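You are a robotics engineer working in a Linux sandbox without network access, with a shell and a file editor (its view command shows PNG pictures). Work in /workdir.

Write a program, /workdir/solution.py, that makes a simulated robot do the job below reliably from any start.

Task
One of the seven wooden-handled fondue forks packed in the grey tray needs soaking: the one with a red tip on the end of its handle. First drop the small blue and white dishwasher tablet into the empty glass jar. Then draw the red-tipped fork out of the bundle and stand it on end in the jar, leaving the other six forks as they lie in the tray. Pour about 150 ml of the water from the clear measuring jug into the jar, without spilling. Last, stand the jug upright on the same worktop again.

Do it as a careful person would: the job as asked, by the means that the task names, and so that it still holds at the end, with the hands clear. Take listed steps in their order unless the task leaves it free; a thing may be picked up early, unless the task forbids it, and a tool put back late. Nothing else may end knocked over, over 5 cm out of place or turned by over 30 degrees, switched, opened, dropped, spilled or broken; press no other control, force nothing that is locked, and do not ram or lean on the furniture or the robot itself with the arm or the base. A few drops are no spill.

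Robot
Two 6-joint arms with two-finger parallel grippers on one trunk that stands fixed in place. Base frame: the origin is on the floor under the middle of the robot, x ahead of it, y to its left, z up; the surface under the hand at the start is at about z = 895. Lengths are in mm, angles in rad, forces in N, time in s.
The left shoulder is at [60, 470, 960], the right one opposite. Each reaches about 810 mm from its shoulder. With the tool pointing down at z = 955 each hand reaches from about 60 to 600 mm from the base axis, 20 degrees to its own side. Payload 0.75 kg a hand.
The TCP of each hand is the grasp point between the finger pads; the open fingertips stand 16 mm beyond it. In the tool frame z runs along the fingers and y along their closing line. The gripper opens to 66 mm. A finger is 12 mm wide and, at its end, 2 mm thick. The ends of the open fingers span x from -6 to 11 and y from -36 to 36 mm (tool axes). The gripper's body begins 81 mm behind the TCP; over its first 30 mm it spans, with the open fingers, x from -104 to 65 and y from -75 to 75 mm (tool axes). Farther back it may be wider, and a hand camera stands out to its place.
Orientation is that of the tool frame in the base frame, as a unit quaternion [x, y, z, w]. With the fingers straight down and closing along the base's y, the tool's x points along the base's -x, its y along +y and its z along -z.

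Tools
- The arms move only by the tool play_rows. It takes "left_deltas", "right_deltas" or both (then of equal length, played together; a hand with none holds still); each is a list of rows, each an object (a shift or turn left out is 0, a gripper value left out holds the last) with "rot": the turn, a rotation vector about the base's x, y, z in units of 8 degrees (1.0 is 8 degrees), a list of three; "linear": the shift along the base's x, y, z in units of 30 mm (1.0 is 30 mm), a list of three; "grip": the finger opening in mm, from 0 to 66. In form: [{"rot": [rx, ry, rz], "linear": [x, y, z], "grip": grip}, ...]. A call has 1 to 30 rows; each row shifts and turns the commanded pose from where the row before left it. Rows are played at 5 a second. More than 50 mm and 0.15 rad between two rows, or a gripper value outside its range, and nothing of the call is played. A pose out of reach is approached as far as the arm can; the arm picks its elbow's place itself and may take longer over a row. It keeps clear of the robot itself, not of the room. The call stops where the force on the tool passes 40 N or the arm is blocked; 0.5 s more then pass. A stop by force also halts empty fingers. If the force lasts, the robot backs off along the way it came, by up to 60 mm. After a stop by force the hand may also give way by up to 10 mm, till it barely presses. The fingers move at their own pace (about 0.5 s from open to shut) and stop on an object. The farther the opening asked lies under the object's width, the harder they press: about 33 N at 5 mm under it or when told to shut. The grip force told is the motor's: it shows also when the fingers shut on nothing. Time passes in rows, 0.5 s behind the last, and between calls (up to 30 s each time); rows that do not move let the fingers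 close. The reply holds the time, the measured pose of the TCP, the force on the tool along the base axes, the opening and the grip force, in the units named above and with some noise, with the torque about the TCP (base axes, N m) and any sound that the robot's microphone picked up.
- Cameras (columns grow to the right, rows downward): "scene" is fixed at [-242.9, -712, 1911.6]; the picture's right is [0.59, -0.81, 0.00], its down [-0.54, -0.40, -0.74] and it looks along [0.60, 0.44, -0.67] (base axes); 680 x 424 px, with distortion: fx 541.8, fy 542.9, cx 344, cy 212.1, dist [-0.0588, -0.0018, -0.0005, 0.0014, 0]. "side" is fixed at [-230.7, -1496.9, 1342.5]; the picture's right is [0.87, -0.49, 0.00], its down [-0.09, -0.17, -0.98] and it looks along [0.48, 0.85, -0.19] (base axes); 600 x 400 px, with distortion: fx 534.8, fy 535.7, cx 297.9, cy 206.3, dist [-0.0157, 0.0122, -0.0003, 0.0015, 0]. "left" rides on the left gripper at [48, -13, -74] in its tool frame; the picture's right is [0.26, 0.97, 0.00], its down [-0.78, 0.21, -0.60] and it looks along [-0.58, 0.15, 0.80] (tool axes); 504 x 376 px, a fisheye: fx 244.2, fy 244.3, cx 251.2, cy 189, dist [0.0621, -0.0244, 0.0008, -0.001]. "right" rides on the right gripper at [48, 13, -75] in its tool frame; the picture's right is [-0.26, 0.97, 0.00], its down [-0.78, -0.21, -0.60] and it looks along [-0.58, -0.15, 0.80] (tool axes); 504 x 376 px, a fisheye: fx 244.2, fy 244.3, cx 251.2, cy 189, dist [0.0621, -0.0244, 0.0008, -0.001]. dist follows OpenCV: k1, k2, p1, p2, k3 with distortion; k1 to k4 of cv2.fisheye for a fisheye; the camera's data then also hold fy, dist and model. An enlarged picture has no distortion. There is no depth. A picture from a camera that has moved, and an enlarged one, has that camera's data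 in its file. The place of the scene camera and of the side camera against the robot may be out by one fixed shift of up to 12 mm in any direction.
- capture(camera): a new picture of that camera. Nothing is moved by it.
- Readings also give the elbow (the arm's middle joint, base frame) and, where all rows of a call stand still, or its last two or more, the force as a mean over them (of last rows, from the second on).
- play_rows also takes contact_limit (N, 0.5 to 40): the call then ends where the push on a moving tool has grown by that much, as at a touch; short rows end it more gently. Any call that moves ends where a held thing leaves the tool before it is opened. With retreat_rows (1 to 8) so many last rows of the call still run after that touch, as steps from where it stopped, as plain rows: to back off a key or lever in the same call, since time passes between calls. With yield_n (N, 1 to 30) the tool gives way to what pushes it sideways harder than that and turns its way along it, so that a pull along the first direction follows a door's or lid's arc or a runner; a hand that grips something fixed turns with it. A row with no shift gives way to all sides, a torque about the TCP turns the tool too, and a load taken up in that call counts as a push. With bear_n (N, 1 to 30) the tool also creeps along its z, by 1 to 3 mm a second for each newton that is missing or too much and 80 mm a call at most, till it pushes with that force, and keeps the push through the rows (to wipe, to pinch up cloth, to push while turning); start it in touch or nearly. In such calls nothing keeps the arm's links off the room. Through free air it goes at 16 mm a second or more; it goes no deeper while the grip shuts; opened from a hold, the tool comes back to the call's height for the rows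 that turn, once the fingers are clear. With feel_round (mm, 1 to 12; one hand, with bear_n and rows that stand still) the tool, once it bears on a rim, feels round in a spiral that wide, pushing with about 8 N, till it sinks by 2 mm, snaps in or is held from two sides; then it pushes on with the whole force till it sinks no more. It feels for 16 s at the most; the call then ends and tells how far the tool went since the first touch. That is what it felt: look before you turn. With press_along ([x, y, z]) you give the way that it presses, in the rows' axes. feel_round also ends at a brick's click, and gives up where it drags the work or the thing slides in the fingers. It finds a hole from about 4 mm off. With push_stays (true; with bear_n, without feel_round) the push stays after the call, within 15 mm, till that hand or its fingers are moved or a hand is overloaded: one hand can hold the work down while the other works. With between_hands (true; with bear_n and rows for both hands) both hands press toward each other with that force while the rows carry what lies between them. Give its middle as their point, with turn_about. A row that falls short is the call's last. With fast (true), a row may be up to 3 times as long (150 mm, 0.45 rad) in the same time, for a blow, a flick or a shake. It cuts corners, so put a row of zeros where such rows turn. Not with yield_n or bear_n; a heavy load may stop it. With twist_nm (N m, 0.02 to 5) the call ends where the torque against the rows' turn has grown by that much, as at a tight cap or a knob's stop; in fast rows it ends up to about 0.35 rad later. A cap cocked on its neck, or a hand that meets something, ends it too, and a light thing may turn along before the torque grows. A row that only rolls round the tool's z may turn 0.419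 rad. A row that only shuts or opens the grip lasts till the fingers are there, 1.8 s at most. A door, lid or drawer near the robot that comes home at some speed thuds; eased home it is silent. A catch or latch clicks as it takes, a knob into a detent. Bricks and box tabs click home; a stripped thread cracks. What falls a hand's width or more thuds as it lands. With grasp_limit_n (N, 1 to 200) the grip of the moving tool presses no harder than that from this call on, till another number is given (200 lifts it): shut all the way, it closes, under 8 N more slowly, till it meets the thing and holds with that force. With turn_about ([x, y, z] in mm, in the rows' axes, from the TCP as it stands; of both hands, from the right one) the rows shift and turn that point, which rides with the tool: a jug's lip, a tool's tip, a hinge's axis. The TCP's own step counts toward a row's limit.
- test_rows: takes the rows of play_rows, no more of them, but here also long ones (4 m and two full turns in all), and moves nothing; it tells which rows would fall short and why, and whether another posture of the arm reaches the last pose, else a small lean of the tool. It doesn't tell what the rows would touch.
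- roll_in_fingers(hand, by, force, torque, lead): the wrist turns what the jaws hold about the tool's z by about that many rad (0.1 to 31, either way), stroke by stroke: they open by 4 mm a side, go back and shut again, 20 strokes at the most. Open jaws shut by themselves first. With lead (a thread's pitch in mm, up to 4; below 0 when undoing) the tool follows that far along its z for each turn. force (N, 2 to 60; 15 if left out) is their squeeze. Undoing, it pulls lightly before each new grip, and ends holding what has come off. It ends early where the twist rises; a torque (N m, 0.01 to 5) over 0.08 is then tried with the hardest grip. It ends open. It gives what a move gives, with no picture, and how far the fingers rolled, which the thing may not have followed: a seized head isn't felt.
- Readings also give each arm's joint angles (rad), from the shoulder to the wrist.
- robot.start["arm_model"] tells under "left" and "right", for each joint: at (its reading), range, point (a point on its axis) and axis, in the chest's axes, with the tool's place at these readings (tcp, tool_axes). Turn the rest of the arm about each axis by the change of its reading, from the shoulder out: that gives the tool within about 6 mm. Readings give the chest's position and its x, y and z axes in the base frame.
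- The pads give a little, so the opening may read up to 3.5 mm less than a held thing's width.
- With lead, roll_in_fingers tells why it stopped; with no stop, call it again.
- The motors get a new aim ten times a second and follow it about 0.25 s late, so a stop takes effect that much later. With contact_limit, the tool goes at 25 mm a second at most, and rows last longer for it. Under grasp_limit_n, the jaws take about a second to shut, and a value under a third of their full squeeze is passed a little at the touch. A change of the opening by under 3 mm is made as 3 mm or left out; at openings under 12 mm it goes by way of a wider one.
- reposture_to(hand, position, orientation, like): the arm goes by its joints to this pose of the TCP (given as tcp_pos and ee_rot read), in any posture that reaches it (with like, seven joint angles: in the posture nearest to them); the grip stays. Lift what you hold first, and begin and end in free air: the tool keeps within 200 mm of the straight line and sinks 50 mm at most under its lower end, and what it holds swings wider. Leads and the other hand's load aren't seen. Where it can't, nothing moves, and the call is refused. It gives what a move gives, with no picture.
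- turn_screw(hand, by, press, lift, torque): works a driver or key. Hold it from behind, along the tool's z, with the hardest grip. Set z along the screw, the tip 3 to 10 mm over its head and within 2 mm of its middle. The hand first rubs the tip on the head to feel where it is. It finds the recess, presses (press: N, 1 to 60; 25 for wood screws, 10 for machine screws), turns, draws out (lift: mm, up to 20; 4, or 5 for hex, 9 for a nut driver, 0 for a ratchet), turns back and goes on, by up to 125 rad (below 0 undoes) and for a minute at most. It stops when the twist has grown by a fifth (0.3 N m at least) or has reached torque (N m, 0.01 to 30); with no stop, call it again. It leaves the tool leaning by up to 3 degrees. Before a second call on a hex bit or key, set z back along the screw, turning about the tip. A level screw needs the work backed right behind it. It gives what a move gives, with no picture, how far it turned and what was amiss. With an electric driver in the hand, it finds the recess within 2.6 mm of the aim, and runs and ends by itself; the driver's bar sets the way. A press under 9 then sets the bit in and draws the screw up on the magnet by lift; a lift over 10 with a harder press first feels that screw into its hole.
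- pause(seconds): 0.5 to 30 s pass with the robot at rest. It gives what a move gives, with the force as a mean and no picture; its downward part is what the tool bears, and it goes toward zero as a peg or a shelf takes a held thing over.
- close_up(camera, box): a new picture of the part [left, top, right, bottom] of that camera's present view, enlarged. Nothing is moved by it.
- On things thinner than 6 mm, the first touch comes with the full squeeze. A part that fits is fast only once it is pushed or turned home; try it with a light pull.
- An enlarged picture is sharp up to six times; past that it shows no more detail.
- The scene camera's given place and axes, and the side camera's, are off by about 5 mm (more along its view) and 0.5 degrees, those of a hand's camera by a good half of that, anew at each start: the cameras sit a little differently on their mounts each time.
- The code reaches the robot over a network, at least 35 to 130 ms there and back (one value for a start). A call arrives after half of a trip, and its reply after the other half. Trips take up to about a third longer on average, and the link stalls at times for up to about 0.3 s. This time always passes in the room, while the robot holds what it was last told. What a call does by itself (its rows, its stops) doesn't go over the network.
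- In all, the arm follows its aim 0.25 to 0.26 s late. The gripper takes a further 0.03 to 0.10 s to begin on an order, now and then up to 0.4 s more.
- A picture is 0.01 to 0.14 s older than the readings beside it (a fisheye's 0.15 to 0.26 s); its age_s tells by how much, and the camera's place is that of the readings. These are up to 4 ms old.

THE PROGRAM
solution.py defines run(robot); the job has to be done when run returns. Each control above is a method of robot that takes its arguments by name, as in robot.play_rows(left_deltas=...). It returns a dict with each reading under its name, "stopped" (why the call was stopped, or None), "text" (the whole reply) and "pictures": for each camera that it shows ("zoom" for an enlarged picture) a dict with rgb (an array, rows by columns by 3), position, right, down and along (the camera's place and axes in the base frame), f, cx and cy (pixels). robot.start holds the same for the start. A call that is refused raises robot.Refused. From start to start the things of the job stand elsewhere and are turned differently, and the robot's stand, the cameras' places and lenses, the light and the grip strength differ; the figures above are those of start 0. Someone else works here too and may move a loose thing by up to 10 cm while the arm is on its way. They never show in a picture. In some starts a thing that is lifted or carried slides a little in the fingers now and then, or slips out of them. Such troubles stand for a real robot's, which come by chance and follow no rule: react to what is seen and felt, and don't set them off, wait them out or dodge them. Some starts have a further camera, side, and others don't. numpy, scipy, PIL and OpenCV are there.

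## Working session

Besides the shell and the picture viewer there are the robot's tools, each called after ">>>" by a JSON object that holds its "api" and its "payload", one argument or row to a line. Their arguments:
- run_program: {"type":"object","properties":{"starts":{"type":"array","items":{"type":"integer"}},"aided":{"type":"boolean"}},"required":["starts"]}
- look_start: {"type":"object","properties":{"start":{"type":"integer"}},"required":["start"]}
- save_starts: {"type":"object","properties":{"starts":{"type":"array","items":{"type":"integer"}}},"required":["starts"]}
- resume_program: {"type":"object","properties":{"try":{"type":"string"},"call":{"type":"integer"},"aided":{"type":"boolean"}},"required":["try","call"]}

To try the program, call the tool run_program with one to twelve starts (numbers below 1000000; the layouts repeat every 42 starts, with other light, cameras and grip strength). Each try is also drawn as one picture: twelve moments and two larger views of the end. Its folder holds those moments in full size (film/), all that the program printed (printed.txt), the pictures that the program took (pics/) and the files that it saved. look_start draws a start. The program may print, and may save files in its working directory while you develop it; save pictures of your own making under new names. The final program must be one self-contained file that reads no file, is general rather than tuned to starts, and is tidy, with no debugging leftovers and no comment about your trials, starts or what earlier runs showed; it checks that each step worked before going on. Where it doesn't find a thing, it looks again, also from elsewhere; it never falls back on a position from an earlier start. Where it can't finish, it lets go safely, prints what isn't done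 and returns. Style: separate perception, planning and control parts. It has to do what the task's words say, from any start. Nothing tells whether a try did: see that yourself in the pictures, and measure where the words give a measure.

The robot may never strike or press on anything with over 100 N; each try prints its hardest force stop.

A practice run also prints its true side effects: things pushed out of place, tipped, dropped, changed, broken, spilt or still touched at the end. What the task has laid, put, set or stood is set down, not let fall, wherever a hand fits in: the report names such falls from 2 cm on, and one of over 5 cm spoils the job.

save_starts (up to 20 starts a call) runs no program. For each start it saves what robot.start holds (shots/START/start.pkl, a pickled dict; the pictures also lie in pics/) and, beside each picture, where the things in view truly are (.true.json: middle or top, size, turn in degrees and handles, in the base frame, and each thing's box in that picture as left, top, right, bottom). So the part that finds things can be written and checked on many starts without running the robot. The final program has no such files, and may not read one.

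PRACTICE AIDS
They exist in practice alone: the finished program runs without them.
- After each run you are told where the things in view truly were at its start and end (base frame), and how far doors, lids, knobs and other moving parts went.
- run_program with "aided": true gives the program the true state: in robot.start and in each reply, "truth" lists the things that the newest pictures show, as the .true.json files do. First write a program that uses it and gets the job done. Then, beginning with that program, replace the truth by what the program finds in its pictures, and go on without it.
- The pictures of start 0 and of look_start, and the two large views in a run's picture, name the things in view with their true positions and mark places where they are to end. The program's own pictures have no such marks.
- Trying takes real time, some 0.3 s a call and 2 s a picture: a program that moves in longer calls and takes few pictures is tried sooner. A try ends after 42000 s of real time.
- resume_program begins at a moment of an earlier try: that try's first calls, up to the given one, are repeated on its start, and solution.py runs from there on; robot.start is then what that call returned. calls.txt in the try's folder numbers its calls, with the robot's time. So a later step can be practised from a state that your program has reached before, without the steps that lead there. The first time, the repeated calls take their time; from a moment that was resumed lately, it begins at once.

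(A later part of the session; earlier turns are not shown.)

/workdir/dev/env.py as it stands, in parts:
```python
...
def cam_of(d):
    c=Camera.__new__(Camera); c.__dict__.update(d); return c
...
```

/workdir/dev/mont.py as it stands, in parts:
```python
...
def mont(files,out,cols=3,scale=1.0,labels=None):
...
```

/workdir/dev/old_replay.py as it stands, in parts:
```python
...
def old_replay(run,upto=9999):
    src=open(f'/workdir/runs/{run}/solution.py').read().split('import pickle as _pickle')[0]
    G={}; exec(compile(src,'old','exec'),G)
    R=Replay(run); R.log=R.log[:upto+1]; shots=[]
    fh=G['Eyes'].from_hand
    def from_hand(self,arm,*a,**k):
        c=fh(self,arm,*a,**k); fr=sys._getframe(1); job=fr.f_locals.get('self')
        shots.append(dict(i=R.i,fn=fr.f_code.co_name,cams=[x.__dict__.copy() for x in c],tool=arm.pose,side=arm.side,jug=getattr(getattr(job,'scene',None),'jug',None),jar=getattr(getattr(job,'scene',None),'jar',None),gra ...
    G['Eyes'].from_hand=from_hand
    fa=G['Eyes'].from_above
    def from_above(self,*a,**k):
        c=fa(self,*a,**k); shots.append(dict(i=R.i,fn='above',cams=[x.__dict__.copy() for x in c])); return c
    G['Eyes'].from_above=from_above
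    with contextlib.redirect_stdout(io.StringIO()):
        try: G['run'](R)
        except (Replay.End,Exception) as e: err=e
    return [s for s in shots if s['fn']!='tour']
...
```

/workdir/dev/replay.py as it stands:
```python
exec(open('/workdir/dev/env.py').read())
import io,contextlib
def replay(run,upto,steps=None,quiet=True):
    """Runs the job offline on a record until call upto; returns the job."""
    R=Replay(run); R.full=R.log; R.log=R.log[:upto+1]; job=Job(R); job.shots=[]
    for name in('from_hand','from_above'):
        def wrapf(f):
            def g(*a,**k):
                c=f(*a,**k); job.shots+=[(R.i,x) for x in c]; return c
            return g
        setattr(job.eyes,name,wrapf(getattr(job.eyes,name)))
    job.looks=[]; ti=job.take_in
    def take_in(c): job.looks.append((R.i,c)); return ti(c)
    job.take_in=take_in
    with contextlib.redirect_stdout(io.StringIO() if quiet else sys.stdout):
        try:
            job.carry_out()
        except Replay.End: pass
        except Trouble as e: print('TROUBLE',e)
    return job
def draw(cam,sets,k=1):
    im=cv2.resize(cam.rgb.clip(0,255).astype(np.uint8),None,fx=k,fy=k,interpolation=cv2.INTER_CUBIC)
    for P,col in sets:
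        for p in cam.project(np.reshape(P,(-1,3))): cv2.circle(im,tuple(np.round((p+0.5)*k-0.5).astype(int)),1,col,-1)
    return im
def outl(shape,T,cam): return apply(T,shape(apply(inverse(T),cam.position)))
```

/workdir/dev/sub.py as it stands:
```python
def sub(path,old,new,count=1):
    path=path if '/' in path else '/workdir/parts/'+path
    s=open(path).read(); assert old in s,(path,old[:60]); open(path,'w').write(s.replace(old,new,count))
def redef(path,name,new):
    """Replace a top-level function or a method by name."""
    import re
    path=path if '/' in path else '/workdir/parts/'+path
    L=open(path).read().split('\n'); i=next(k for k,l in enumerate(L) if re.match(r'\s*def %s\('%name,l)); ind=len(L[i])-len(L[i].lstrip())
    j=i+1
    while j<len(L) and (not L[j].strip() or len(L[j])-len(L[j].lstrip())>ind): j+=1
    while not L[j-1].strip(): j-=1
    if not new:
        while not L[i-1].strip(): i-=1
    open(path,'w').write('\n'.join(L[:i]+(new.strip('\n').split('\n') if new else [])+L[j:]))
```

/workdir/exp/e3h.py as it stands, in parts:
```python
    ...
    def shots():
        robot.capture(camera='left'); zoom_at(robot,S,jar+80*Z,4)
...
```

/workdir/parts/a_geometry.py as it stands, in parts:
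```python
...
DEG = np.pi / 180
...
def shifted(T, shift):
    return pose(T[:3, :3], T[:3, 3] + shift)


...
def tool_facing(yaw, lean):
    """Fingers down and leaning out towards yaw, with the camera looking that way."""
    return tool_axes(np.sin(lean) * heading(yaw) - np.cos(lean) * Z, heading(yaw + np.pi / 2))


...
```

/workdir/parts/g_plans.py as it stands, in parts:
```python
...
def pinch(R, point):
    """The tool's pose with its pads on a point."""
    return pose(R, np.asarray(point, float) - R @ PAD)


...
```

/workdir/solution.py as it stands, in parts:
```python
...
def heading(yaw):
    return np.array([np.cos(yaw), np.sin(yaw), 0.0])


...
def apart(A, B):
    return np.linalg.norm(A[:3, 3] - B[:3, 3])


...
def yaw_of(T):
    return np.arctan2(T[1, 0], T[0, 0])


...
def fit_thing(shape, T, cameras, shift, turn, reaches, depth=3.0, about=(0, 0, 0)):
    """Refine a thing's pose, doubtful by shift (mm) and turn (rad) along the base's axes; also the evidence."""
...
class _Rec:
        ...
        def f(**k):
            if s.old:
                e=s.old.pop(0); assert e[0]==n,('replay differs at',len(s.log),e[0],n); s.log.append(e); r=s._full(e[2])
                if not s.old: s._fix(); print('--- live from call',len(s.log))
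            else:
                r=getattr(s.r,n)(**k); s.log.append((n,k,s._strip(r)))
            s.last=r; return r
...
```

>>> {"api": "run_program", "payload": {
  "starts": [9,30,26]
}}

```text
start 9: the program ran to its end; ended at 266 s after 183 calls; force stops 0; side effects: none; picture: runs/028_start9/film.png
truly, at the start (base frame, mm): dishwasher tablet middle [282.0, 208.0, 902.0], turned -57.0 degrees; empty jar middle [390.0, 238.0, 957.0], turned -90.0 degrees; fondue fork middle [320.0, 31.0, 916.0], turned -90.0 degrees; empty jar top [390.0, 238.0, 901.0], turned -90.0 degrees; measuring jug middle [510.0, -36.0, 965.0], turned -22.0 degrees; right worktop top [430.0, -300.0, 895.0], turned -90.0 degrees; fondue fork middle [299.0, 31.0, 916.0], turned -90.0 degrees; fondue fork middle [341.0, 31.0, 916.0], turned -90.0 degrees; thermometer button middle [316.0, -632.0, 917.0], slid to -0.0 (shut 0.0, open 5.0); probe thermometer middle [352.0, -731.0, 904.0], turned -160.0 degrees; kettle switch middle [553.0, -488.0, 933.0], turned to 0.0 degrees (shut 0.0, open 14.0); kettle lid middle [651.0, -435.0, 1110.0], turned to -0.0 degrees (shut 0.0, open 82.0); tap spout middle [605.0, 640.0, 1033.0], turned to 0.0 degrees (shut -25.0, open 55.0); kettle middle [650.0, -463.0, 1009.0], turned -90.0 degrees; top utensil drawer middle [445.0, -555.0, 796.0], slid to 0.0 (shut 0.0, open 410.0); kettle base middle [650.0, -432.0, 906.0], turned -90.0 degrees
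truly, at the end (base frame, mm): dishwasher tablet middle [282.0, 208.0, 902.0], turned -57.0 degrees; empty jar middle [390.0, 238.0, 957.0], turned -90.0 degrees; fondue fork middle [320.0, 31.0, 916.0], turned -90.0 degrees; empty jar top [390.0, 238.0, 901.0], turned -90.0 degrees; measuring jug middle [512.0, -7.0, 965.0], turned 1.0 degrees; right worktop top [430.0, -300.0, 895.0], turned -90.0 degrees; fondue fork middle [299.0, 31.0, 916.0], turned -90.0 degrees; fondue fork middle [341.0, 31.0, 916.0], turned -90.0 degrees; fondue fork middle [362.0, 31.0, 916.0], turned -90.0 degrees; fondue fork middle [383.0, 31.0, 916.0], turned -90.0 degrees; fondue fork middle [278.0, 31.0, 916.0], turned -90.0 degrees; fork tray middle [320.0, 28.0, 910.0], turned 0.0 degrees; fondue fork middle [257.0, 31.0, 916.0], turned -90.0 degrees; wooden block middle [660.0, 15.0, 1005.0], turned -90.0 degrees; top cutlery drawer middle [445.0, 25.0, 796.0], slid to 0.0 (shut 0.0, open 410.0); compost bucket middle [655.0, 215.0, 963.0], turned -90.0 degrees
truly, parts that move: thermometer button slides from 0 (shut) to 5 (open) mm: -0 at the start, -0 to -0 on the way, -0 at the end; kettle switch turns from 0 (shut) to 14 (open) degrees: 0 at the start, 0 to 0 on the way, 0 at the end; kettle lid turns from 0 (shut) to 82 (open) degrees: -0 at the start, -0 to -0 on the way, -0 at the end; tap spout turns from -25 (shut) to 55 (open) degrees: 0 at the start, 0 to 0 on the way, 0 at the end; top utensil drawer slides from 0 (shut) to 410 (open) mm: 0 at the start, 0 to 0 on the way, 0 at the end; cooker front left knob turns from 180 (shut) to 0 (open) degrees: 180 at the start, 180 to 180 on the way, 180 at the end; kitchen tap lever turns from 0 (shut) to 32 (open) degrees: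 -0 at the start, -0 to -0 on the way, -0 at the end; top cutlery drawer slides from 0 (shut) to 410 (open) mm: 0 at the start, 0 to 0 on the way, 0 at the end
      tablet shares [0.0, 0.0, 0.0, 0.58, 0.0, 0.0]
      standing votes 0.0 14
      levels [51.2, 51.2, 51.2, 51.3, 50.3, 50.6, 49.8]
   found [[281.0, 211.0], [321.0, 156.0], [392.0, 239.0], [534.0, -45.0]] -23 in jar False False water 249
b58 p30 d3 [43] e1.42 depth 4.3 side -0.8 h 78 | 11.5/24N 11.5:0,9,-7 11.5:-0,14,-7 | moved [ 4. 14.  9.]
b58 p30 d9 [87] e1.26 depth 10.4 side 0.2 h 78 | 10.0/24N 9.2:3,6,-5 9.2:3,7,-5 9.2:-7,14,-9 | moved [ 1. 26. 15.]
58 30 15 no
58 30 22 no
b92 p30 d-3 [138] e1.40 depth -3.8 side 0.8 h 77 | 12.0/24N 11.5:-4,0,4 11.5:-3,0,4 11.8:-4,0,4 11.8:-4,0,4 14.5:-5,1,11 | moved [  -2.   -1. -155.]
92 30 3 no
92 30 9 no

start 30: the program crashed; ended at 574 s after 404 calls; force stops 0; side effects: none; picture: runs/028_start30/film.png
truly, at the start (base frame, mm): dishwasher tablet middle [307.0, 61.0, 902.0], turned -108.0 degrees; empty jar middle [409.0, 122.0, 957.0], turned -32.0 degrees; fondue fork middle [320.0, -128.0, 916.0], turned -90.0 degrees; empty jar top [409.0, 122.0, 901.0], turned -32.0 degrees; measuring jug middle [524.0, -227.0, 965.0], turned 6.0 degrees; right worktop top [430.0, -350.0, 895.0], turned -90.0 degrees; fondue fork middle [299.0, -128.0, 916.0], turned -90.0 degrees; fondue fork middle [341.0, -128.0, 916.0], turned -90.0 degrees; thermometer button middle [316.0, -682.0, 917.0], slid to -0.0 (shut 0.0, open 5.0); kettle switch middle [553.0, -538.0, 933.0], turned to 0.0 degrees (shut 0.0, open 14.0); tap spout middle [605.0, 590.0, 1033.0], turned to 0.0 degrees (shut -25.0, open 55.0); kettle lid middle [651.0, -485.0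, 1110.0], turned to -0.0 degrees (shut 0.0, open 82.0); probe thermometer middle [352.0, -781.0, 904.0], turned -160.0 degrees; kettle middle [650.0, -513.0, 1009.0], turned -90.0 degrees; top utensil drawer middle [445.0, -605.0, 796.0], slid to 0.0 (shut 0.0, open 410.0); fork tray middle [320.0, -131.0, 910.0], turned 0.0 degrees
truly, at the end (base frame, mm): dishwasher tablet middle [307.0, 61.0, 902.0], turned -108.0 degrees; empty jar middle [409.0, 122.0, 957.0], turned -32.0 degrees; fondue fork middle [320.0, -128.0, 916.0], turned -90.0 degrees; empty jar top [409.0, 122.0, 901.0], turned -32.0 degrees; measuring jug middle [519.0, -266.0, 965.0], turned -24.0 degrees; right worktop top [430.0, -350.0, 895.0], turned -90.0 degrees; fondue fork middle [299.0, -128.0, 916.0], turned -90.0 degrees; fondue fork middle [341.0, -128.0, 916.0], turned -90.0 degrees; fork tray middle [320.0, -131.0, 910.0], turned 0.0 degrees; fondue fork middle [383.0, -128.0, 916.0], turned -90.0 degrees; fondue fork middle [362.0, -128.0, 916.0], turned -90.0 degrees; fondue fork middle [278.0, -128.0, 916.0], turned -90.0 degrees; kettle switch middle [553.0, -538.0, 933.0], turned to 0.0 degrees (shut 0.0, open 14.0); fondue fork middle [257.0, -128.0, 916.0], turned -90.0 degrees; kettle base middle [650.0, -482.0, 906.0], turned -90.0 degrees; kettle middle [650.0, -513.0, 1009.0], turned -90.0 degrees
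truly, parts that move: thermometer button slides from 0 (shut) to 5 (open) mm: -0 at the start, -0 to -0 on the way, -0 at the end; kettle switch turns from 0 (shut) to 14 (open) degrees: 0 at the start, 0 to 0 on the way, 0 at the end; tap spout turns from -25 (shut) to 55 (open) degrees: 0 at the start, 0 to 0 on the way, 0 at the end; kettle lid turns from 0 (shut) to 82 (open) degrees: -0 at the start, -0 to -0 on the way, -0 at the end; top utensil drawer slides from 0 (shut) to 410 (open) mm: 0 at the start, 0 to 0 on the way, 0 at the end; cooker front left knob turns from 180 (shut) to 0 (open) degrees: 180 at the start, 180 to 180 on the way, 180 at the end; kitchen tap lever turns from 0 (shut) to 32 (open) degrees: -0 at the start, -0 to -0 on the way, -0 at the end; top cutlery drawer slides from 0 (shut) to 410 (open) mm: 0 at the start, 0 to 0 on the way, 0 at the end
      tablet shares [0.0, 0.0, 0.0, 1.0, 0.0, 0.0, 0.0]
      standing votes 0.0 12
      levels [50.0, 50.0, 49.7, 49.9, 49.1]
   found [[307.0, 63.0], [320.0, -3.0], [410.0, 122.0], [550.0, -226.0]] 6 in jar False False water 242
b75 p30 d-3 [40] e1.40 depth -3.1 side 0.9 h 79 | 11.8/33N 11.3:-3,-1,5 11.6:-2,-1,5 11.7:4,6,9 12.1:3,6,10 14.7:-2,9,15 | moved [  2. -12.  -7.]
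b75 p30 d3 [111] e1.42 depth 2.0 side 0.1 h 78 | 11.8/33N 11.4:-6,4,5 11.7:-8,0,12 | moved [ 0. -6. -2.]
b75 p30 d9 [158] e1.43 depth 9.4 side 0.5 h 80 | 10.8/33N 8.7:-5,2,5 8.9:-5,2,6 9.0:-5,3,6 9.1:-4,3,6 9.3:-2,5,8 | moved [ -2. -11.  -4.]
b75 p30 d15 [221] e1.44 depth 14.3 side 1.3 h 79 | 8.6/32N 8.2:-3,2,6 8.5:-2,3,7 8.6:-2,3,7 8.7:-2,3,8 8.9:-2,4,8 | moved [-1. -6. -4.]
b75 p30 d22 [287] e1.44 depth 22.1 side -0.5 h 81 | 7.3/33N 7.0:-2,1,7 7.2:-2,2,8 7.4:-3,2,8 7.5:-3,2,9 7.6:-2,2,9 | moved [-1. -5. -3.]
b75 p10 d9 [354] e1.48 depth 10.7 side -0.4 h 80 | 9.3/33N 8.5:-1,-1,6 8.8:-1,-0,7 8.9:-0,-0,7 9.0:6,4,8 9.3:5,4,9 | moved [ -5. -15.  -9.]
Traceback (most recent call last):
  File "solution.py", line 2198, in run
    try: _run(r)
         ~~~~^^^
  File "solution.py", line 2135, in run
    job.travel(arm,withdrawn(G,65),30,grip=30)
    ~~~~~~~~~~^^^^^^^^^^^^^^^^^^^^^^^^^^^^^^^^
  File "solution.py", line 1766, in travel
    arm.follow(need(path, f"the {arm.side} arm finds no free way"), grip=grip)
               ~~~~^^^^^^^^^^^^^^^^^^^^^^^^^^^^^^^^^^^^^^^^^^^^^^^
  File "solution.py", line 1746, in need
    raise Trouble(trouble)
<run_path>.Trouble: the right arm finds no free way

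start 26: the program ran to its end; ended at 473 s after 342 calls; force stops 0; side effects: none; picture: runs/028_start26/film.png
truly, at the start (base frame, mm): dishwasher tablet middle [342.0, 48.0, 902.0], turned 106.0 degrees; empty jar middle [437.0, 44.0, 957.0], turned -154.0 degrees; fondue fork middle [370.0, -265.0, 916.0], turned -90.0 degrees; empty jar top [437.0, 44.0, 901.0], turned -154.0 degrees; measuring jug middle [560.0, -225.0, 965.0], turned 13.0 degrees; right worktop top [480.0, -300.0, 895.0], turned -90.0 degrees; fondue fork middle [349.0, -265.0, 916.0], turned -90.0 degrees; fondue fork middle [391.0, -265.0, 916.0], turned -90.0 degrees; thermometer button middle [366.0, -632.0, 917.0], slid to -0.0 (shut 0.0, open 5.0); probe thermometer middle [402.0, -731.0, 904.0], turned -160.0 degrees; fork tray middle [370.0, -268.0, 910.0], turned 0.0 degrees; fondue fork middle [307.0, -265.0, 916.0], turned -90.0 degrees; fondue fork middle [328.0, -265.0, 916.0], turned -90.0 degrees; fondue fork middle [412.0, -265.0, 916.0], turned -90.0 degrees; fondue fork middle [433.0, -265.0, 916.0], turned -90.0 degrees; kettle switch middle [603.0, -488.0, 933.0], turned to 0.0 degrees (shut 0.0, open 14.0)
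truly, at the end (base frame, mm): dishwasher tablet middle [342.0, 48.0, 902.0], turned 106.0 degrees; empty jar middle [437.0, 44.0, 957.0], turned -154.0 degrees; fondue fork middle [370.0, -265.0, 916.0], turned -90.0 degrees; empty jar top [437.0, 44.0, 901.0], turned -154.0 degrees; measuring jug middle [554.0, -229.0, 965.0], turned 14.0 degrees; right worktop top [480.0, -300.0, 895.0], turned -90.0 degrees; fondue fork middle [349.0, -265.0, 916.0], turned -90.0 degrees; fondue fork middle [391.0, -265.0, 916.0], turned -90.0 degrees; fondue fork middle [433.0, -265.0, 916.0], turned -90.0 degrees; fondue fork middle [412.0, -265.0, 916.0], turned -90.0 degrees; fork tray middle [370.0, -268.0, 910.0], turned 0.0 degrees; fondue fork middle [328.0, -265.0, 916.0], turned -90.0 degrees; fondue fork middle [307.0, -265.0, 916.0], turned -90.0 degrees; kettle switch middle [603.0, -488.0, 933.0], turned to 0.0 degrees (shut 0.0, open 14.0); kettle base middle [700.0, -432.0, 906.0], turned -90.0 degrees; kettle middle [700.0, -463.0, 1009.0], turned -90.0 degrees
truly, parts that move: thermometer button slides from 0 (shut) to 5 (open) mm: -0 at the start, -0 to -0 on the way, -0 at the end; kettle switch turns from 0 (shut) to 14 (open) degrees: 0 at the start, 0 to 0 on the way, 0 at the end; cooker front left knob turns from 180 (shut) to 0 (open) degrees: 180 at the start, 180 to 180 on the way, 180 at the end; tap spout turns from -25 (shut) to 55 (open) degrees: 0 at the start, 0 to 0 on the way, 0 at the end; kettle lid turns from 0 (shut) to 82 (open) degrees: -0 at the start, -0 to -0 on the way, -0 at the end; top cutlery drawer slides from 0 (shut) to 410 (open) mm: 0 at the start, 0 to 0 on the way, 0 at the end; compost bucket handle turns from 0 (shut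) to 170 (open) degrees: -0 at the start, -0 to -0 on the way, -0 at the end; top utensil drawer slides from 0 (shut) to 410 (open) mm: 0 at the start, 0 to 0 on the way, 0 at the end
      tablet shares [0.04, 0.0, 0.08, 0.04, 0.04, 0.0, 0.04, 0.0, 0.0, 0.0]
      standing votes 0.0 14
      levels [51.9, 52.0, 52.0, 52.0]
   found [[341.0, 52.0], [370.0, -138.0], [438.0, 45.0], [584.0, -219.0]] 13 in jar False False water 253
b92 p20 d-3 [43] e1.54 depth -3.1 side -0.5 h 79 | 11.9/29N 11.3:-2,0,4 11.3:-2,0,4 11.5:-2,1,4 12.6:-3,0,8 14.6:-6,-0,15 | moved [-1.  0.  0.]
b92 p20 d3 [105] e1.55 depth 3.4 side -1.5 h 80 | 11.7/29N 11.5:-2,-0,6 11.5:-2,-0,6 11.9:-4,-2,8 13.0:-5,-3,12 | moved [-1. -0.  0.]
b92 p20 d9 [168] e1.56 depth 9.5 side -0.9 h 79 | 9.4/29N 9.2:-3,1,5 9.0:-3,1,5 9.2:-3,0,5 9.4:-3,0,5 10.1:-4,0,7 | moved [-2. -0.  1.]
b92 p20 d15 [232] e1.54 depth 15.6 side -0.7 h 80 | 8.3/29N 8.1:-2,-0,6 8.1:-1,-1,6 8.3:-1,-1,6 8.5:-1,-1,6 8.5:-2,-1,6 | moved [-2. -1. -0.]
b92 p20 d22 [295] e1.47 depth 19.8 side -0.2 h 77 | 6.8/29N 6.7:-3,-2,4 6.7:-3,-2,4 6.8:-4,-3,5 7.0:-4,-3,5 7.0:-4,-3,5 | moved [-2. -3. -1.]
70 20 6 no
70 20 16 no
```

```bash
cd /workdir; export OMP_NUM_THREADS=1
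python3 - <<'E'
exec(open('dev/sub.py').read())
redef('g_plans.py','handle_grasp','''
def handle_grasp(bearing, pitch):
    """The tool in the jug's frame, with the straight part of the handle well between the fingers."""
    R = tool_facing(bearing, np.pi / 2 - pitch)
    return shifted(pinch(R, [-87, 0, 78]), 16 * R[:, 2])
''')
redef('g_plans.py','handle_grasps','''
def handle_grasps():
    """Taken from the side, the handle cannot swivel between the fingers."""
    return np.array([handle_grasp(side * bearing * DEG, pitch * DEG)
                     for side in (-1, 1) for bearing in (80, 90, 100) for pitch in (20, 30, 40)])
''')
E
(python3 dev/t_plan.py $(seq 0 20) > /tmp/a.txt 2>&1 & python3 dev/t_plan.py $(seq 21 41) > /tmp/b.txt 2>&1; wait); cat /tmp/a.txt /tmp/b.txt | sed 's/jar \[[^]]*\] //; s/| fork.*b\([0-9]*\).* \([0-9]*s\)/ \2/'
```

```text
 0 jug [ 576. -169.] -165| r R72/az155 p50 1.6-> [ 516. -109.] -100 | pour l Haz80 p20 dir285 1.6 2.0  2s
 1 jug [ 625. -237.] -118| r R-122/az155 p50 1.6-> [ 475. -447.] 160 | pour r Haz-100 p20 dir105 2.0 2.0  2s
 2 jug [ 577. -228.] -174| r R97/az180 p50 2.0-> [ 517. -198.] 160 | pour r Haz-100 p30 dir105 2.0 2.0  2s
 3 jug [ 485. -140.]  -81| pour r Haz100 p40 dir330 2.0 1.6  1s
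 4 jug [479.  13.]  160| l R47/az130 p50 1.5-> [329. 223.] 180 | pour l Haz100 p40 dir270 2.0 2.0  2s
 5 jug [ 616. -188.]   -9| pour r Haz80 p40 dir330 2.0 2.0  2s
 6 jug [ 528. -204.]  -88| pour r Haz100 p40 dir330 2.0 2.0  1s
 7 jug [ 593. -218.] -177| r R72/az155 p50 1.7-> [383.  -8.] -80 | pour l Haz80 p20 dir285 2.0 2.0  2s
 8 jug [536.  90.]   79| pour l Haz-100 p40 dir30 1.6 1.9  1s
 9 jug [532. -45.]  -22| pour l Haz-80 p30 dir0 1.6 2.0  1s
10 jug [ 518. -222.]  175| pour r Haz-100 p30 dir120 2.0 1.7  8s
11 jug [ 474. -151.]  -95| r Haz90 p40 1.8-> [474. -61.] 0 | pour l Haz-80 p40 dir45 1.8 2.0  2s
12 jug [ 596. -236.]  -30| pour r Haz90 p20 dir15 2.0 2.0  1s
13 jug [ 565. -163.]  -20| pour r Haz100 p30 dir330 2.0 1.6  1s
14 jug [ 520. -174.]  -92| r R47/az130 p50 2.0-> [ 520. -234.] -100 | pour r Haz100 p40 dir330 2.0 1.9  2s
15 jug [ 559. -110.]  -86| r Haz100 p30 1.2-> [379.  40.] -60 | pour l Haz-90 p40 dir45 2.0 2.0  1s
16 jug [ 604. -200.]   32| pour r Haz-90 p30 dir135 1.7 1.3  1s
17 jug [ 576. -214.]   63| pour r Haz-100 p40 dir120 2.0 2.0  1s
18 jug [ 662. -156.]   -4| r Haz80 p40 1.8-> [572. -96.] 0 | r Haz90 p40 1.8-> [392.  84.] 0 | pour l Haz-80 p20 dir0 2.0 2.0  1s
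19 jug [488. -24.] -162| r R-72/az-155 p50 1.3-> [488. -84.] -100 | pour l Haz80 p40 dir255 1.7 2.0  3s
20 jug [ 519. -286.] -166| r R72/az155 p50 2.0-> [ 489. -256.] 140 | pour r Haz-100 p40 dir90 1.8 2.0  9s
21 jug [ 580. -236.]  172| r R122/az-155 p50 2.0-> [ 550. -176.] 160 | pour r Haz-100 p30 dir90 2.0 2.0  8s
22 jug [ 527. -105.]  -21| pour r Haz100 p40 dir330 2.0 1.7  1s
23 jug [ 625. -266.]  -13| pour r Haz80 p40 dir345 1.2 2.0  2s
24 jug [533.  14.]  -79| pour l Haz80 p40 dir255 2.0 2.0  2s
25 jug [ 466. -353.]   95| pour r Haz-100 p40 dir75 1.1 2.0  1s
26 jug [ 583. -220.]   13| pour r Haz80 p30 dir330 2.0 1.9  1s
27 jug [611. -75.]  -14| r Haz100 p30 1.8-> [491. -45.] -80 | pour l Haz80 p20 dir285 2.0 2.0  2s
28 jug [487. -73.] -118| pour l Haz100 p30 dir285 1.1 2.0  2s
29 jug [635.  12.]    6| r Haz80 p20 0.7-> [575. -18.] 20 | pour l Haz-90 p30 dir15 1.3 2.0  1s
30 jug [ 547. -225.]    6| pour r Haz90 p30 dir345 2.0 1.4  1s
31 jug [534.  35.]   12| r Haz90 p20 1.9-> [324. 125.] -40 | pour l Haz-100 p20 dir15 2.0 2.0  1s
32 jug [483. -67.] -100| r R47/az130 p50 2.0-> [ 513. -127.] -120 | pour l Haz80 p30 dir285 1.0 2.0  2s
33 jug [490. -61.]  103| r Haz-80 p40 1.4-> [490. -61.] 40 | pour r Haz80 p20 dir330 2.0 1.6  2s
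34 jug [ 520. -122.]  180| r R122/az-155 p50 2.0-> [ 490. -122.] 160 | pour r Haz-100 p40 dir135 2.0 2.0  1s
35 jug [504. -21.]   69| r Haz-80 p40 2.0-> [ 324. -171.] 40 | pour l Haz-100 p20 dir15 1.4 2.0  2s
36 jug [ 530. -157.]   86| pour r Haz-100 p20 dir135 1.4 1.2  1s
37 jug [567. -23.]    7| pour l Haz-80 p40 dir45 1.0 2.0  1s
38 jug [ 482. -114.]  152| pour r Haz-100 p20 dir120 1.7 1.3  1s
39 jug [ 606. -185.]   -2| pour r Haz80 p40 dir330 2.0 2.0  2s
40 jug [ 471. -105.]  168| pour r Haz-100 p20 dir105 2.0 1.6  2s
41 jug [ 481. -179.]  100| r Haz-90 p40 1.4-> [481.   1.] 60 | pour l Haz-100 p40 dir15 1.5 2.0  2s
```

```bash
cd /workdir; export OMP_NUM_THREADS=1; python3 - <<'E'
s=open('dev/old_replay.py').read()
s=s.replace("""src=open(f'/workdir/runs/{run}/solution.py').read().split('import pickle as _pickle')[0]""","""src=open(f'/workdir/runs/{run}/solution.py').read().split('import pickle as _pickle')[0].replace('robot.last[','robot.log[robot.i][2][')""")
s=s.replace("jug=getattr(getattr(job,'scene',None),'jug',None)","J=fr.f_locals.get('J',fr.f_locals.get('T')),jug=getattr(getattr(job,'scene',None),'jug',None)")
open('dev/old_replay.py','w').write(s)
E
(python3 dev/old_replay.py 028_start30 > /tmp/a.txt 2>&1 &  python3 dev/old_replay.py 028_start26 028_start9 > /tmp/b.txt 2>&1; wait); cat /tmp/a.txt /tmp/b.txt
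cat > dev/t1.py <<'E'
exec(open('/workdir/dev/replay.py').read())
rng=np.random.default_rng(0); ims=[];lab=[]
def stats(J,cams):
    T,e=fit_thing(jug_outline,J,cams,(4,4,0),(0,0,0.08),(8,4,2)); f=[]
    for d in (15,20,25,30,40,50,60,80,100,35,45,70):
        W=shifted(J,d*heading(rng.uniform(0,6.3))); U,v=fit_thing(jug_outline,W,cams,(4,4,0),(0,0,0.08),(8,4,2))
        if apart(U,W)<8: f.append(v)
    return '%.2f %4.1f %4.1f | false %.2f'%(e,apart(T,J),(yaw_of(T)-yaw_of(J))/DEG,max(f,default=0))
for run in ['028_start9','028_start26','028_start30']:
    S=pickle.load(open(f'/workdir/runs/{run}/shots.pkl','rb'))
    for k,s in enumerate(S):
        if s['fn']=='run':
            own=[cam_of(d) for d in s['cams']]; ab=[cam_of(d) for d in S[k-1]['cams']]
            print(run,s['i'],'own',stats(s['J'],own[:1]),'  above',stats(s['J'],ab)) 
            if len(ims)<12: ims.append(ab[0].rgb.clip(0,255).astype(np.uint8)); lab.append(run[4:]+' %d'%s['i'])
mont(ims[::2],'out/m.png',3,0.6,lab[::2])
E
python3 dev/t1.py
```

```text
028_start30 []
028_start26 []
028_start9 []
028_start9 42 own 1.14  0.8 -0.4 | false 0.86   above 1.12  1.7 -0.3 | false 0.73
028_start9 69 own 1.39 14.7  7.7 | false 0.66   above 0.93 11.4 -4.1 | false 0.88
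028_start9 86 own 1.12  1.6 -1.3 | false 0.69   above 1.04  1.4 -1.7 | false 0.80
028_start9 120 own 0.76  8.2 -16.5 | false 0.62   above 0.72  6.6  7.2 | false 0.86
028_start9 137 own 0.81  0.8 -2.2 | false 0.61   above 1.40  0.6 -0.0 | false 0.69
028_start9 182 own 1.19  4.6  1.0 | false 0.65   above 0.74  9.7  1.7 | false 0.69
028_start26 42 own 0.88  0.5  1.9 | false 0.71   above 1.54  0.5 -0.0 | false 0.71
028_start26 87 own 1.24  2.4  0.4 | false 0.68   above 0.71  3.8  1.3 | false 0.65
028_start26 104 own 0.79  3.5  5.1 | false 0.74   above 1.55  0.2  0.1 | false 0.75
028_start26 149 own 1.22  2.2  0.7 | false 0.56   above 0.75  7.2 -2.4 | false 0.74
028_start26 167 own 0.86  4.2  4.4 | false 0.73   above 1.56  0.2  0.0 | false 0.79
028_start26 213 own 1.24  1.1  1.4 | false 0.61   above 0.68  4.8  6.1 | false 0.90
028_start26 231 own 0.79  0.5  1.7 | false 0.79   above 1.54  0.2  0.1 | false 0.75
028_start26 277 own 1.21  3.2  0.1 | false 0.72   above 0.59  6.8  8.8 | false 0.75
028_start26 294 own 0.85  0.4  1.1 | false 0.85   above 1.56  0.3 -0.0 | false 0.66
028_start26 341 own 1.30  7.4 -3.6 | false 0.83   above 0.65  7.9  4.6 | false 0.82
028_start30 39 own 0.82  1.8 -3.5 | false 0.63   above 1.45  0.8 -0.1 | false 0.70
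028_start30 92 own 1.28 14.1 -7.1 | false 0.70   above 0.63 11.1  3.5 | false 0.69
028_start30 110 own 0.87  8.5 -2.0 | false 0.85   above 1.48  0.9  0.1 | false 0.75
028_start30 139 own 1.30  7.7 -2.0 | false 0.68   above 0.73  8.3  0.7 | false 0.79
028_start30 157 own 0.88  3.4 -4.1 | false 0.78   above 1.49  1.5  0.1 | false 0.78
028_start30 202 own 1.28 12.6 -3.2 | false 0.62   above 0.57  5.3  9.9 | false 0.81
028_start30 220 own 0.96  2.9 -3.4 | false 0.63   above 1.48  1.3  0.1 | false 0.65
028_start30 268 own 1.29  8.0 -3.6 | false 0.68   above 0.58  7.5  0.5 | false 0.89
028_start30 286 own 0.92  4.1 -3.0 | false 0.73   above 1.49  0.8 -0.1 | false 0.56
028_start30 335 own 1.25  7.4 -3.2 | false 0.68   above 0.61  1.9  1.4 | false 0.67
028_start30 353 own 0.94  2.5  0.5 | false 1.00   above 1.49  0.7  0.1 | false 0.71
028_start30 401 own 1.14 15.8 -8.3 | false 0.73   above 0.61  9.0 -5.4 | false 0.69
```

View /workdir/out/m.png

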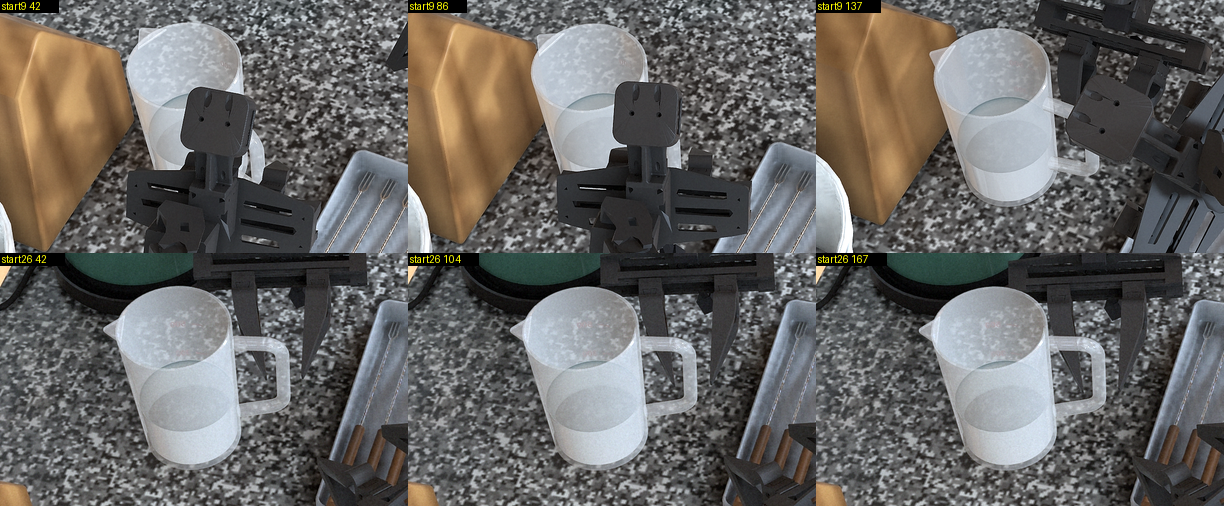

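```bash
cd /workdir; sed -n 1,150p parts/a_geometry.py
```

```text
import copy
from collections import Counter, namedtuple

import cv2
import numpy as np
from scipy import ndimage, optimize
from scipy.sparse import csgraph
from scipy.spatial.transform import Rotation

# ======================================================================================
# Geometry: poses are 4 x 4 matrices, lengths mm, angles rad
# ======================================================================================

X, Y, Z = np.eye(3)
DEG = np.pi / 180


def unit(v):
    v = np.asarray(v, float)
    return v / np.linalg.norm(v, axis=-1, keepdims=True)


def wrap(a):
    return (a + np.pi) % (2 * np.pi) - np.pi


def heading(yaw):
    return np.array([np.cos(yaw), np.sin(yaw), 0.0])


def rotation(vector):
    return cv2.Rodrigues(np.asarray(vector, float).reshape(3, 1))[0]


def rotvec(R):
    return Rotation.from_matrix(R).as_rotvec()


def pose(R=None, p=(0, 0, 0)):
    T = np.eye(4)
    if R is not None:
        T[:3, :3] = R
    T[:3, 3] = p
    return T


def inverse(T):
    return pose(T[:3, :3].T, -T[:3, :3].T @ T[:3, 3])


def apply(T, points):
    return np.asarray(points, float) @ T[:3, :3].T + T[:3, 3]


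def shifted(T, shift):
    return pose(T[:3, :3], T[:3, 3] + shift)


def turned(T, vector, about):
    R = rotation(vector)
    return pose(R @ T[:3, :3], about + R @ (T[:3, 3] - about))


def nudged(T, six):
    """T shifted by six[:3] and turned about its own origin by six[3:], in the outer axes."""
    return pose(rotation(six[3:]) @ T[:3, :3], T[:3, 3] + six[:3])


def difference(A, B):
    """The six numbers that nudge B into A."""
    return np.r_[A[:3, 3] - B[:3, 3], rotvec(A[:3, :3] @ B[:3, :3].T)]


def apart(A, B):
    return np.linalg.norm(A[:3, 3] - B[:3, 3])


def between(A, B, t):
    return nudged(A, t * difference(B, A))


def tool_axes(along, closing):
    """The tool's rotation with its fingers along one direction and closing near another."""
    z = unit(along)
    y = unit(closing - (closing @ z) * z)
    return np.column_stack([np.cross(y, z), y, z])


def tool_facing(yaw, lean):
    """Fingers down and leaning out towards yaw, with the camera looking that way."""
    return tool_axes(np.sin(lean) * heading(yaw) - np.cos(lean) * Z, heading(yaw + np.pi / 2))


class Kinematics:
    """One arm: waist, shoulder, elbow and a spherical wrist, measured off the robot's arm model."""

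    def __init__(self, model, chest):
        used = [0, 1, 3, 4, 5, 6]
        point = np.array(model["point"])[used] + chest
        axis = np.array(model["axis"])[used]
        at = np.array(model["at"])[used]
        self.sign = np.array([1, 0, 0, 1, 0, 1]) * np.sign(axis[0, 2]) + np.array([0, 1, 1, 0, 1, 0])
        self.low, self.high = np.array(model["range"])[used].T
        self.shoulder = point[1]
        upper, fore = point[2] - point[1], point[4] - point[2]
        self.upper, self.fore = np.linalg.norm(upper), np.linalg.norm(fore)
        self.hand = np.linalg.norm(np.array(model["tcp"]) + chest - point[4])
        out = heading(at[0] * self.sign[0])
        self.upper_zero = np.arctan2(upper @ out, upper[2]) - at[1]
        self.fore_zero = np.arctan2(fore @ out, fore[2]) - at[1] - at[2]

    def from_reading(self, angles):
        return np.array(angles, float)[[0, 1, 3, 4, 5, 6]] * self.sign

    def to_reading(self, q):
        return [float(a) for a in np.insert(q * self.sign, 2, 0.0)]

    @staticmethod
    def about(axis, angle):
        c, s = np.cos(angle), np.sin(angle)
        R = np.zeros(np.shape(angle) + (3, 3))
        i, j = (axis + 1) % 3, (axis + 2) % 3
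        R[..., axis, axis], R[..., i, i], R[..., j, j], R[..., i, j], R[..., j, i] = 1, c, c, -s, s
        return R

    def chain(self, q):
        """Elbow, wrist, tool pose and joint axes for joint angles of shape (..., 6)."""
        q = np.asarray(q, float)
        waist = self.about(2, q[..., 0])
        upper = waist @ self.about(1, q[..., 1] + self.upper_zero)
        fore = waist @ self.about(1, q[..., 1] + q[..., 2] + self.fore_zero)
        rolled = fore @ self.about(2, q[..., 3])
        R = rolled @ self.about(1, q[..., 4]) @ self.about(2, q[..., 5])
        elbow = self.shoulder + self.upper * upper[..., 2]
        wrist = elbow + self.fore * fore[..., 2]
        T = np.zeros(q.shape[:-1] + (4, 4))
        T[..., :3, :3], T[..., :3, 3], T[..., 3, 3] = R, wrist + self.hand * R[..., 2], 1
        axes = np.stack([waist[..., 2], waist[..., 1], waist[..., 1], fore[..., 2], rolled[..., 1], R[..., 2]], -2)
        return elbow, wrist, T, axes

    def forward(self, q):
        return self.chain(q)[2]

    def solve(self, T, flip=False):
        """Elbow-up joint angles for poses (..., 4, 4); NaN where the wrist is out of reach."""
        R = T[..., :3, :3]
        w = T[..., :3, 3] - self.hand * R[..., 2] - self.shoulder
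        q = np.zeros(w.shape[:-1] + (6,))
        q[..., 0] = np.arctan2(w[..., 1], w[..., 0])
        d = np.linalg.norm(w, axis=-1)
```

```bash
cd /workdir; sed -n 178,244p parts/a_geometry.py; grep -n "to_reading" parts/*.py
```

```text
class Camera:
    """A picture with its lens and the pose of the camera that took it."""

    def __init__(self, shot):
        self.rgb = np.array(shot["rgb"], np.float32)
        axes = np.column_stack([shot["right"], shot["down"], shot["along"]])
        self.told = pose(Rotation.from_matrix(axes).as_matrix(), shot["position"])
        self.T = self.told.copy()
        self.focal = np.array([shot["f"], shot.get("fy", shot["f"])], float)
        self.centre = np.array([shot["cx"], shot["cy"]], float)
        self.fisheye = shot.get("model") == "fisheye"
        self.dist = np.array(shot.get("dist", np.zeros(5)), float)
        self.size = np.array(self.rgb.shape[1::-1])

    @property
    def position(self):
        return self.T[:3, 3]

    def _bend(self, theta):
        t, k = theta * theta, self.dist
        return theta * (1 + t * (k[0] + t * (k[1] + t * (k[2] + t * k[3]))))

    def _distort(self, xy):
        x, y = xy[..., 0], xy[..., 1]
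        k1, k2, p1, p2, k3 = self.dist
        r = np.minimum(x * x + y * y, 1.5)
        g = 1 + r * (k1 + r * (k2 + r * k3))
        return np.stack([x * g + 2 * p1 * x * y + p2 * (r + 2 * x * x), y * g + p1 * (r + 2 * y * y) + 2 * p2 * x * y], -1)

    def project(self, points, T=None):
        T = self.T if T is None else T
        c = (np.asarray(points, float) - T[:3, 3]) @ T[:3, :3]
        if self.fisheye:
            r = np.maximum(np.hypot(c[..., 0], c[..., 1]), 1e-9)
            xy = c[..., :2] * (self._bend(np.minimum(np.arctan2(r, c[..., 2]), 1.45)) / r)[..., None]
        else:
            xy = self._distort(c[..., :2] / np.maximum(c[..., 2:], 1e-3))
        return xy * self.focal + self.centre

    def own_rays(self, pixels):
        """Unit rays through pixels, in the camera's axes."""
        seen = (np.asarray(pixels, float) - self.centre) / self.focal
        if self.fisheye:
            r = np.maximum(np.linalg.norm(seen, axis=-1, keepdims=True), 1e-9)
            theta = r.copy()
            for _ in range(6):
                theta += r - self._bend(theta)
            return np.concatenate([seen / r * np.sin(theta), np.cos(theta)], -1)
        xy = seen.copy()
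        for _ in range(6):
            xy += seen - self._distort(xy)
        return unit(np.concatenate([xy, np.ones_like(xy[..., :1])], -1))

    def rays(self, pixels):
        return self.own_rays(pixels) @ self.T[:3, :3].T

    def on_level(self, pixels, z):
        d = self.rays(pixels)
        return self.position + d * ((z - self.position[2]) / np.minimum(d[..., 2], -1e-3))[..., None]

    def sees(self, pixels, margin=2):
        inside = np.all((pixels >= margin) & (pixels <= self.size - 1 - margin), -1)
        if self.fisheye:
            inside &= np.linalg.norm((pixels - self.centre) / self.focal, axis=-1) < 1.06
        return inside
parts/a_geometry.py:115:    def to_reading(self, q):
```

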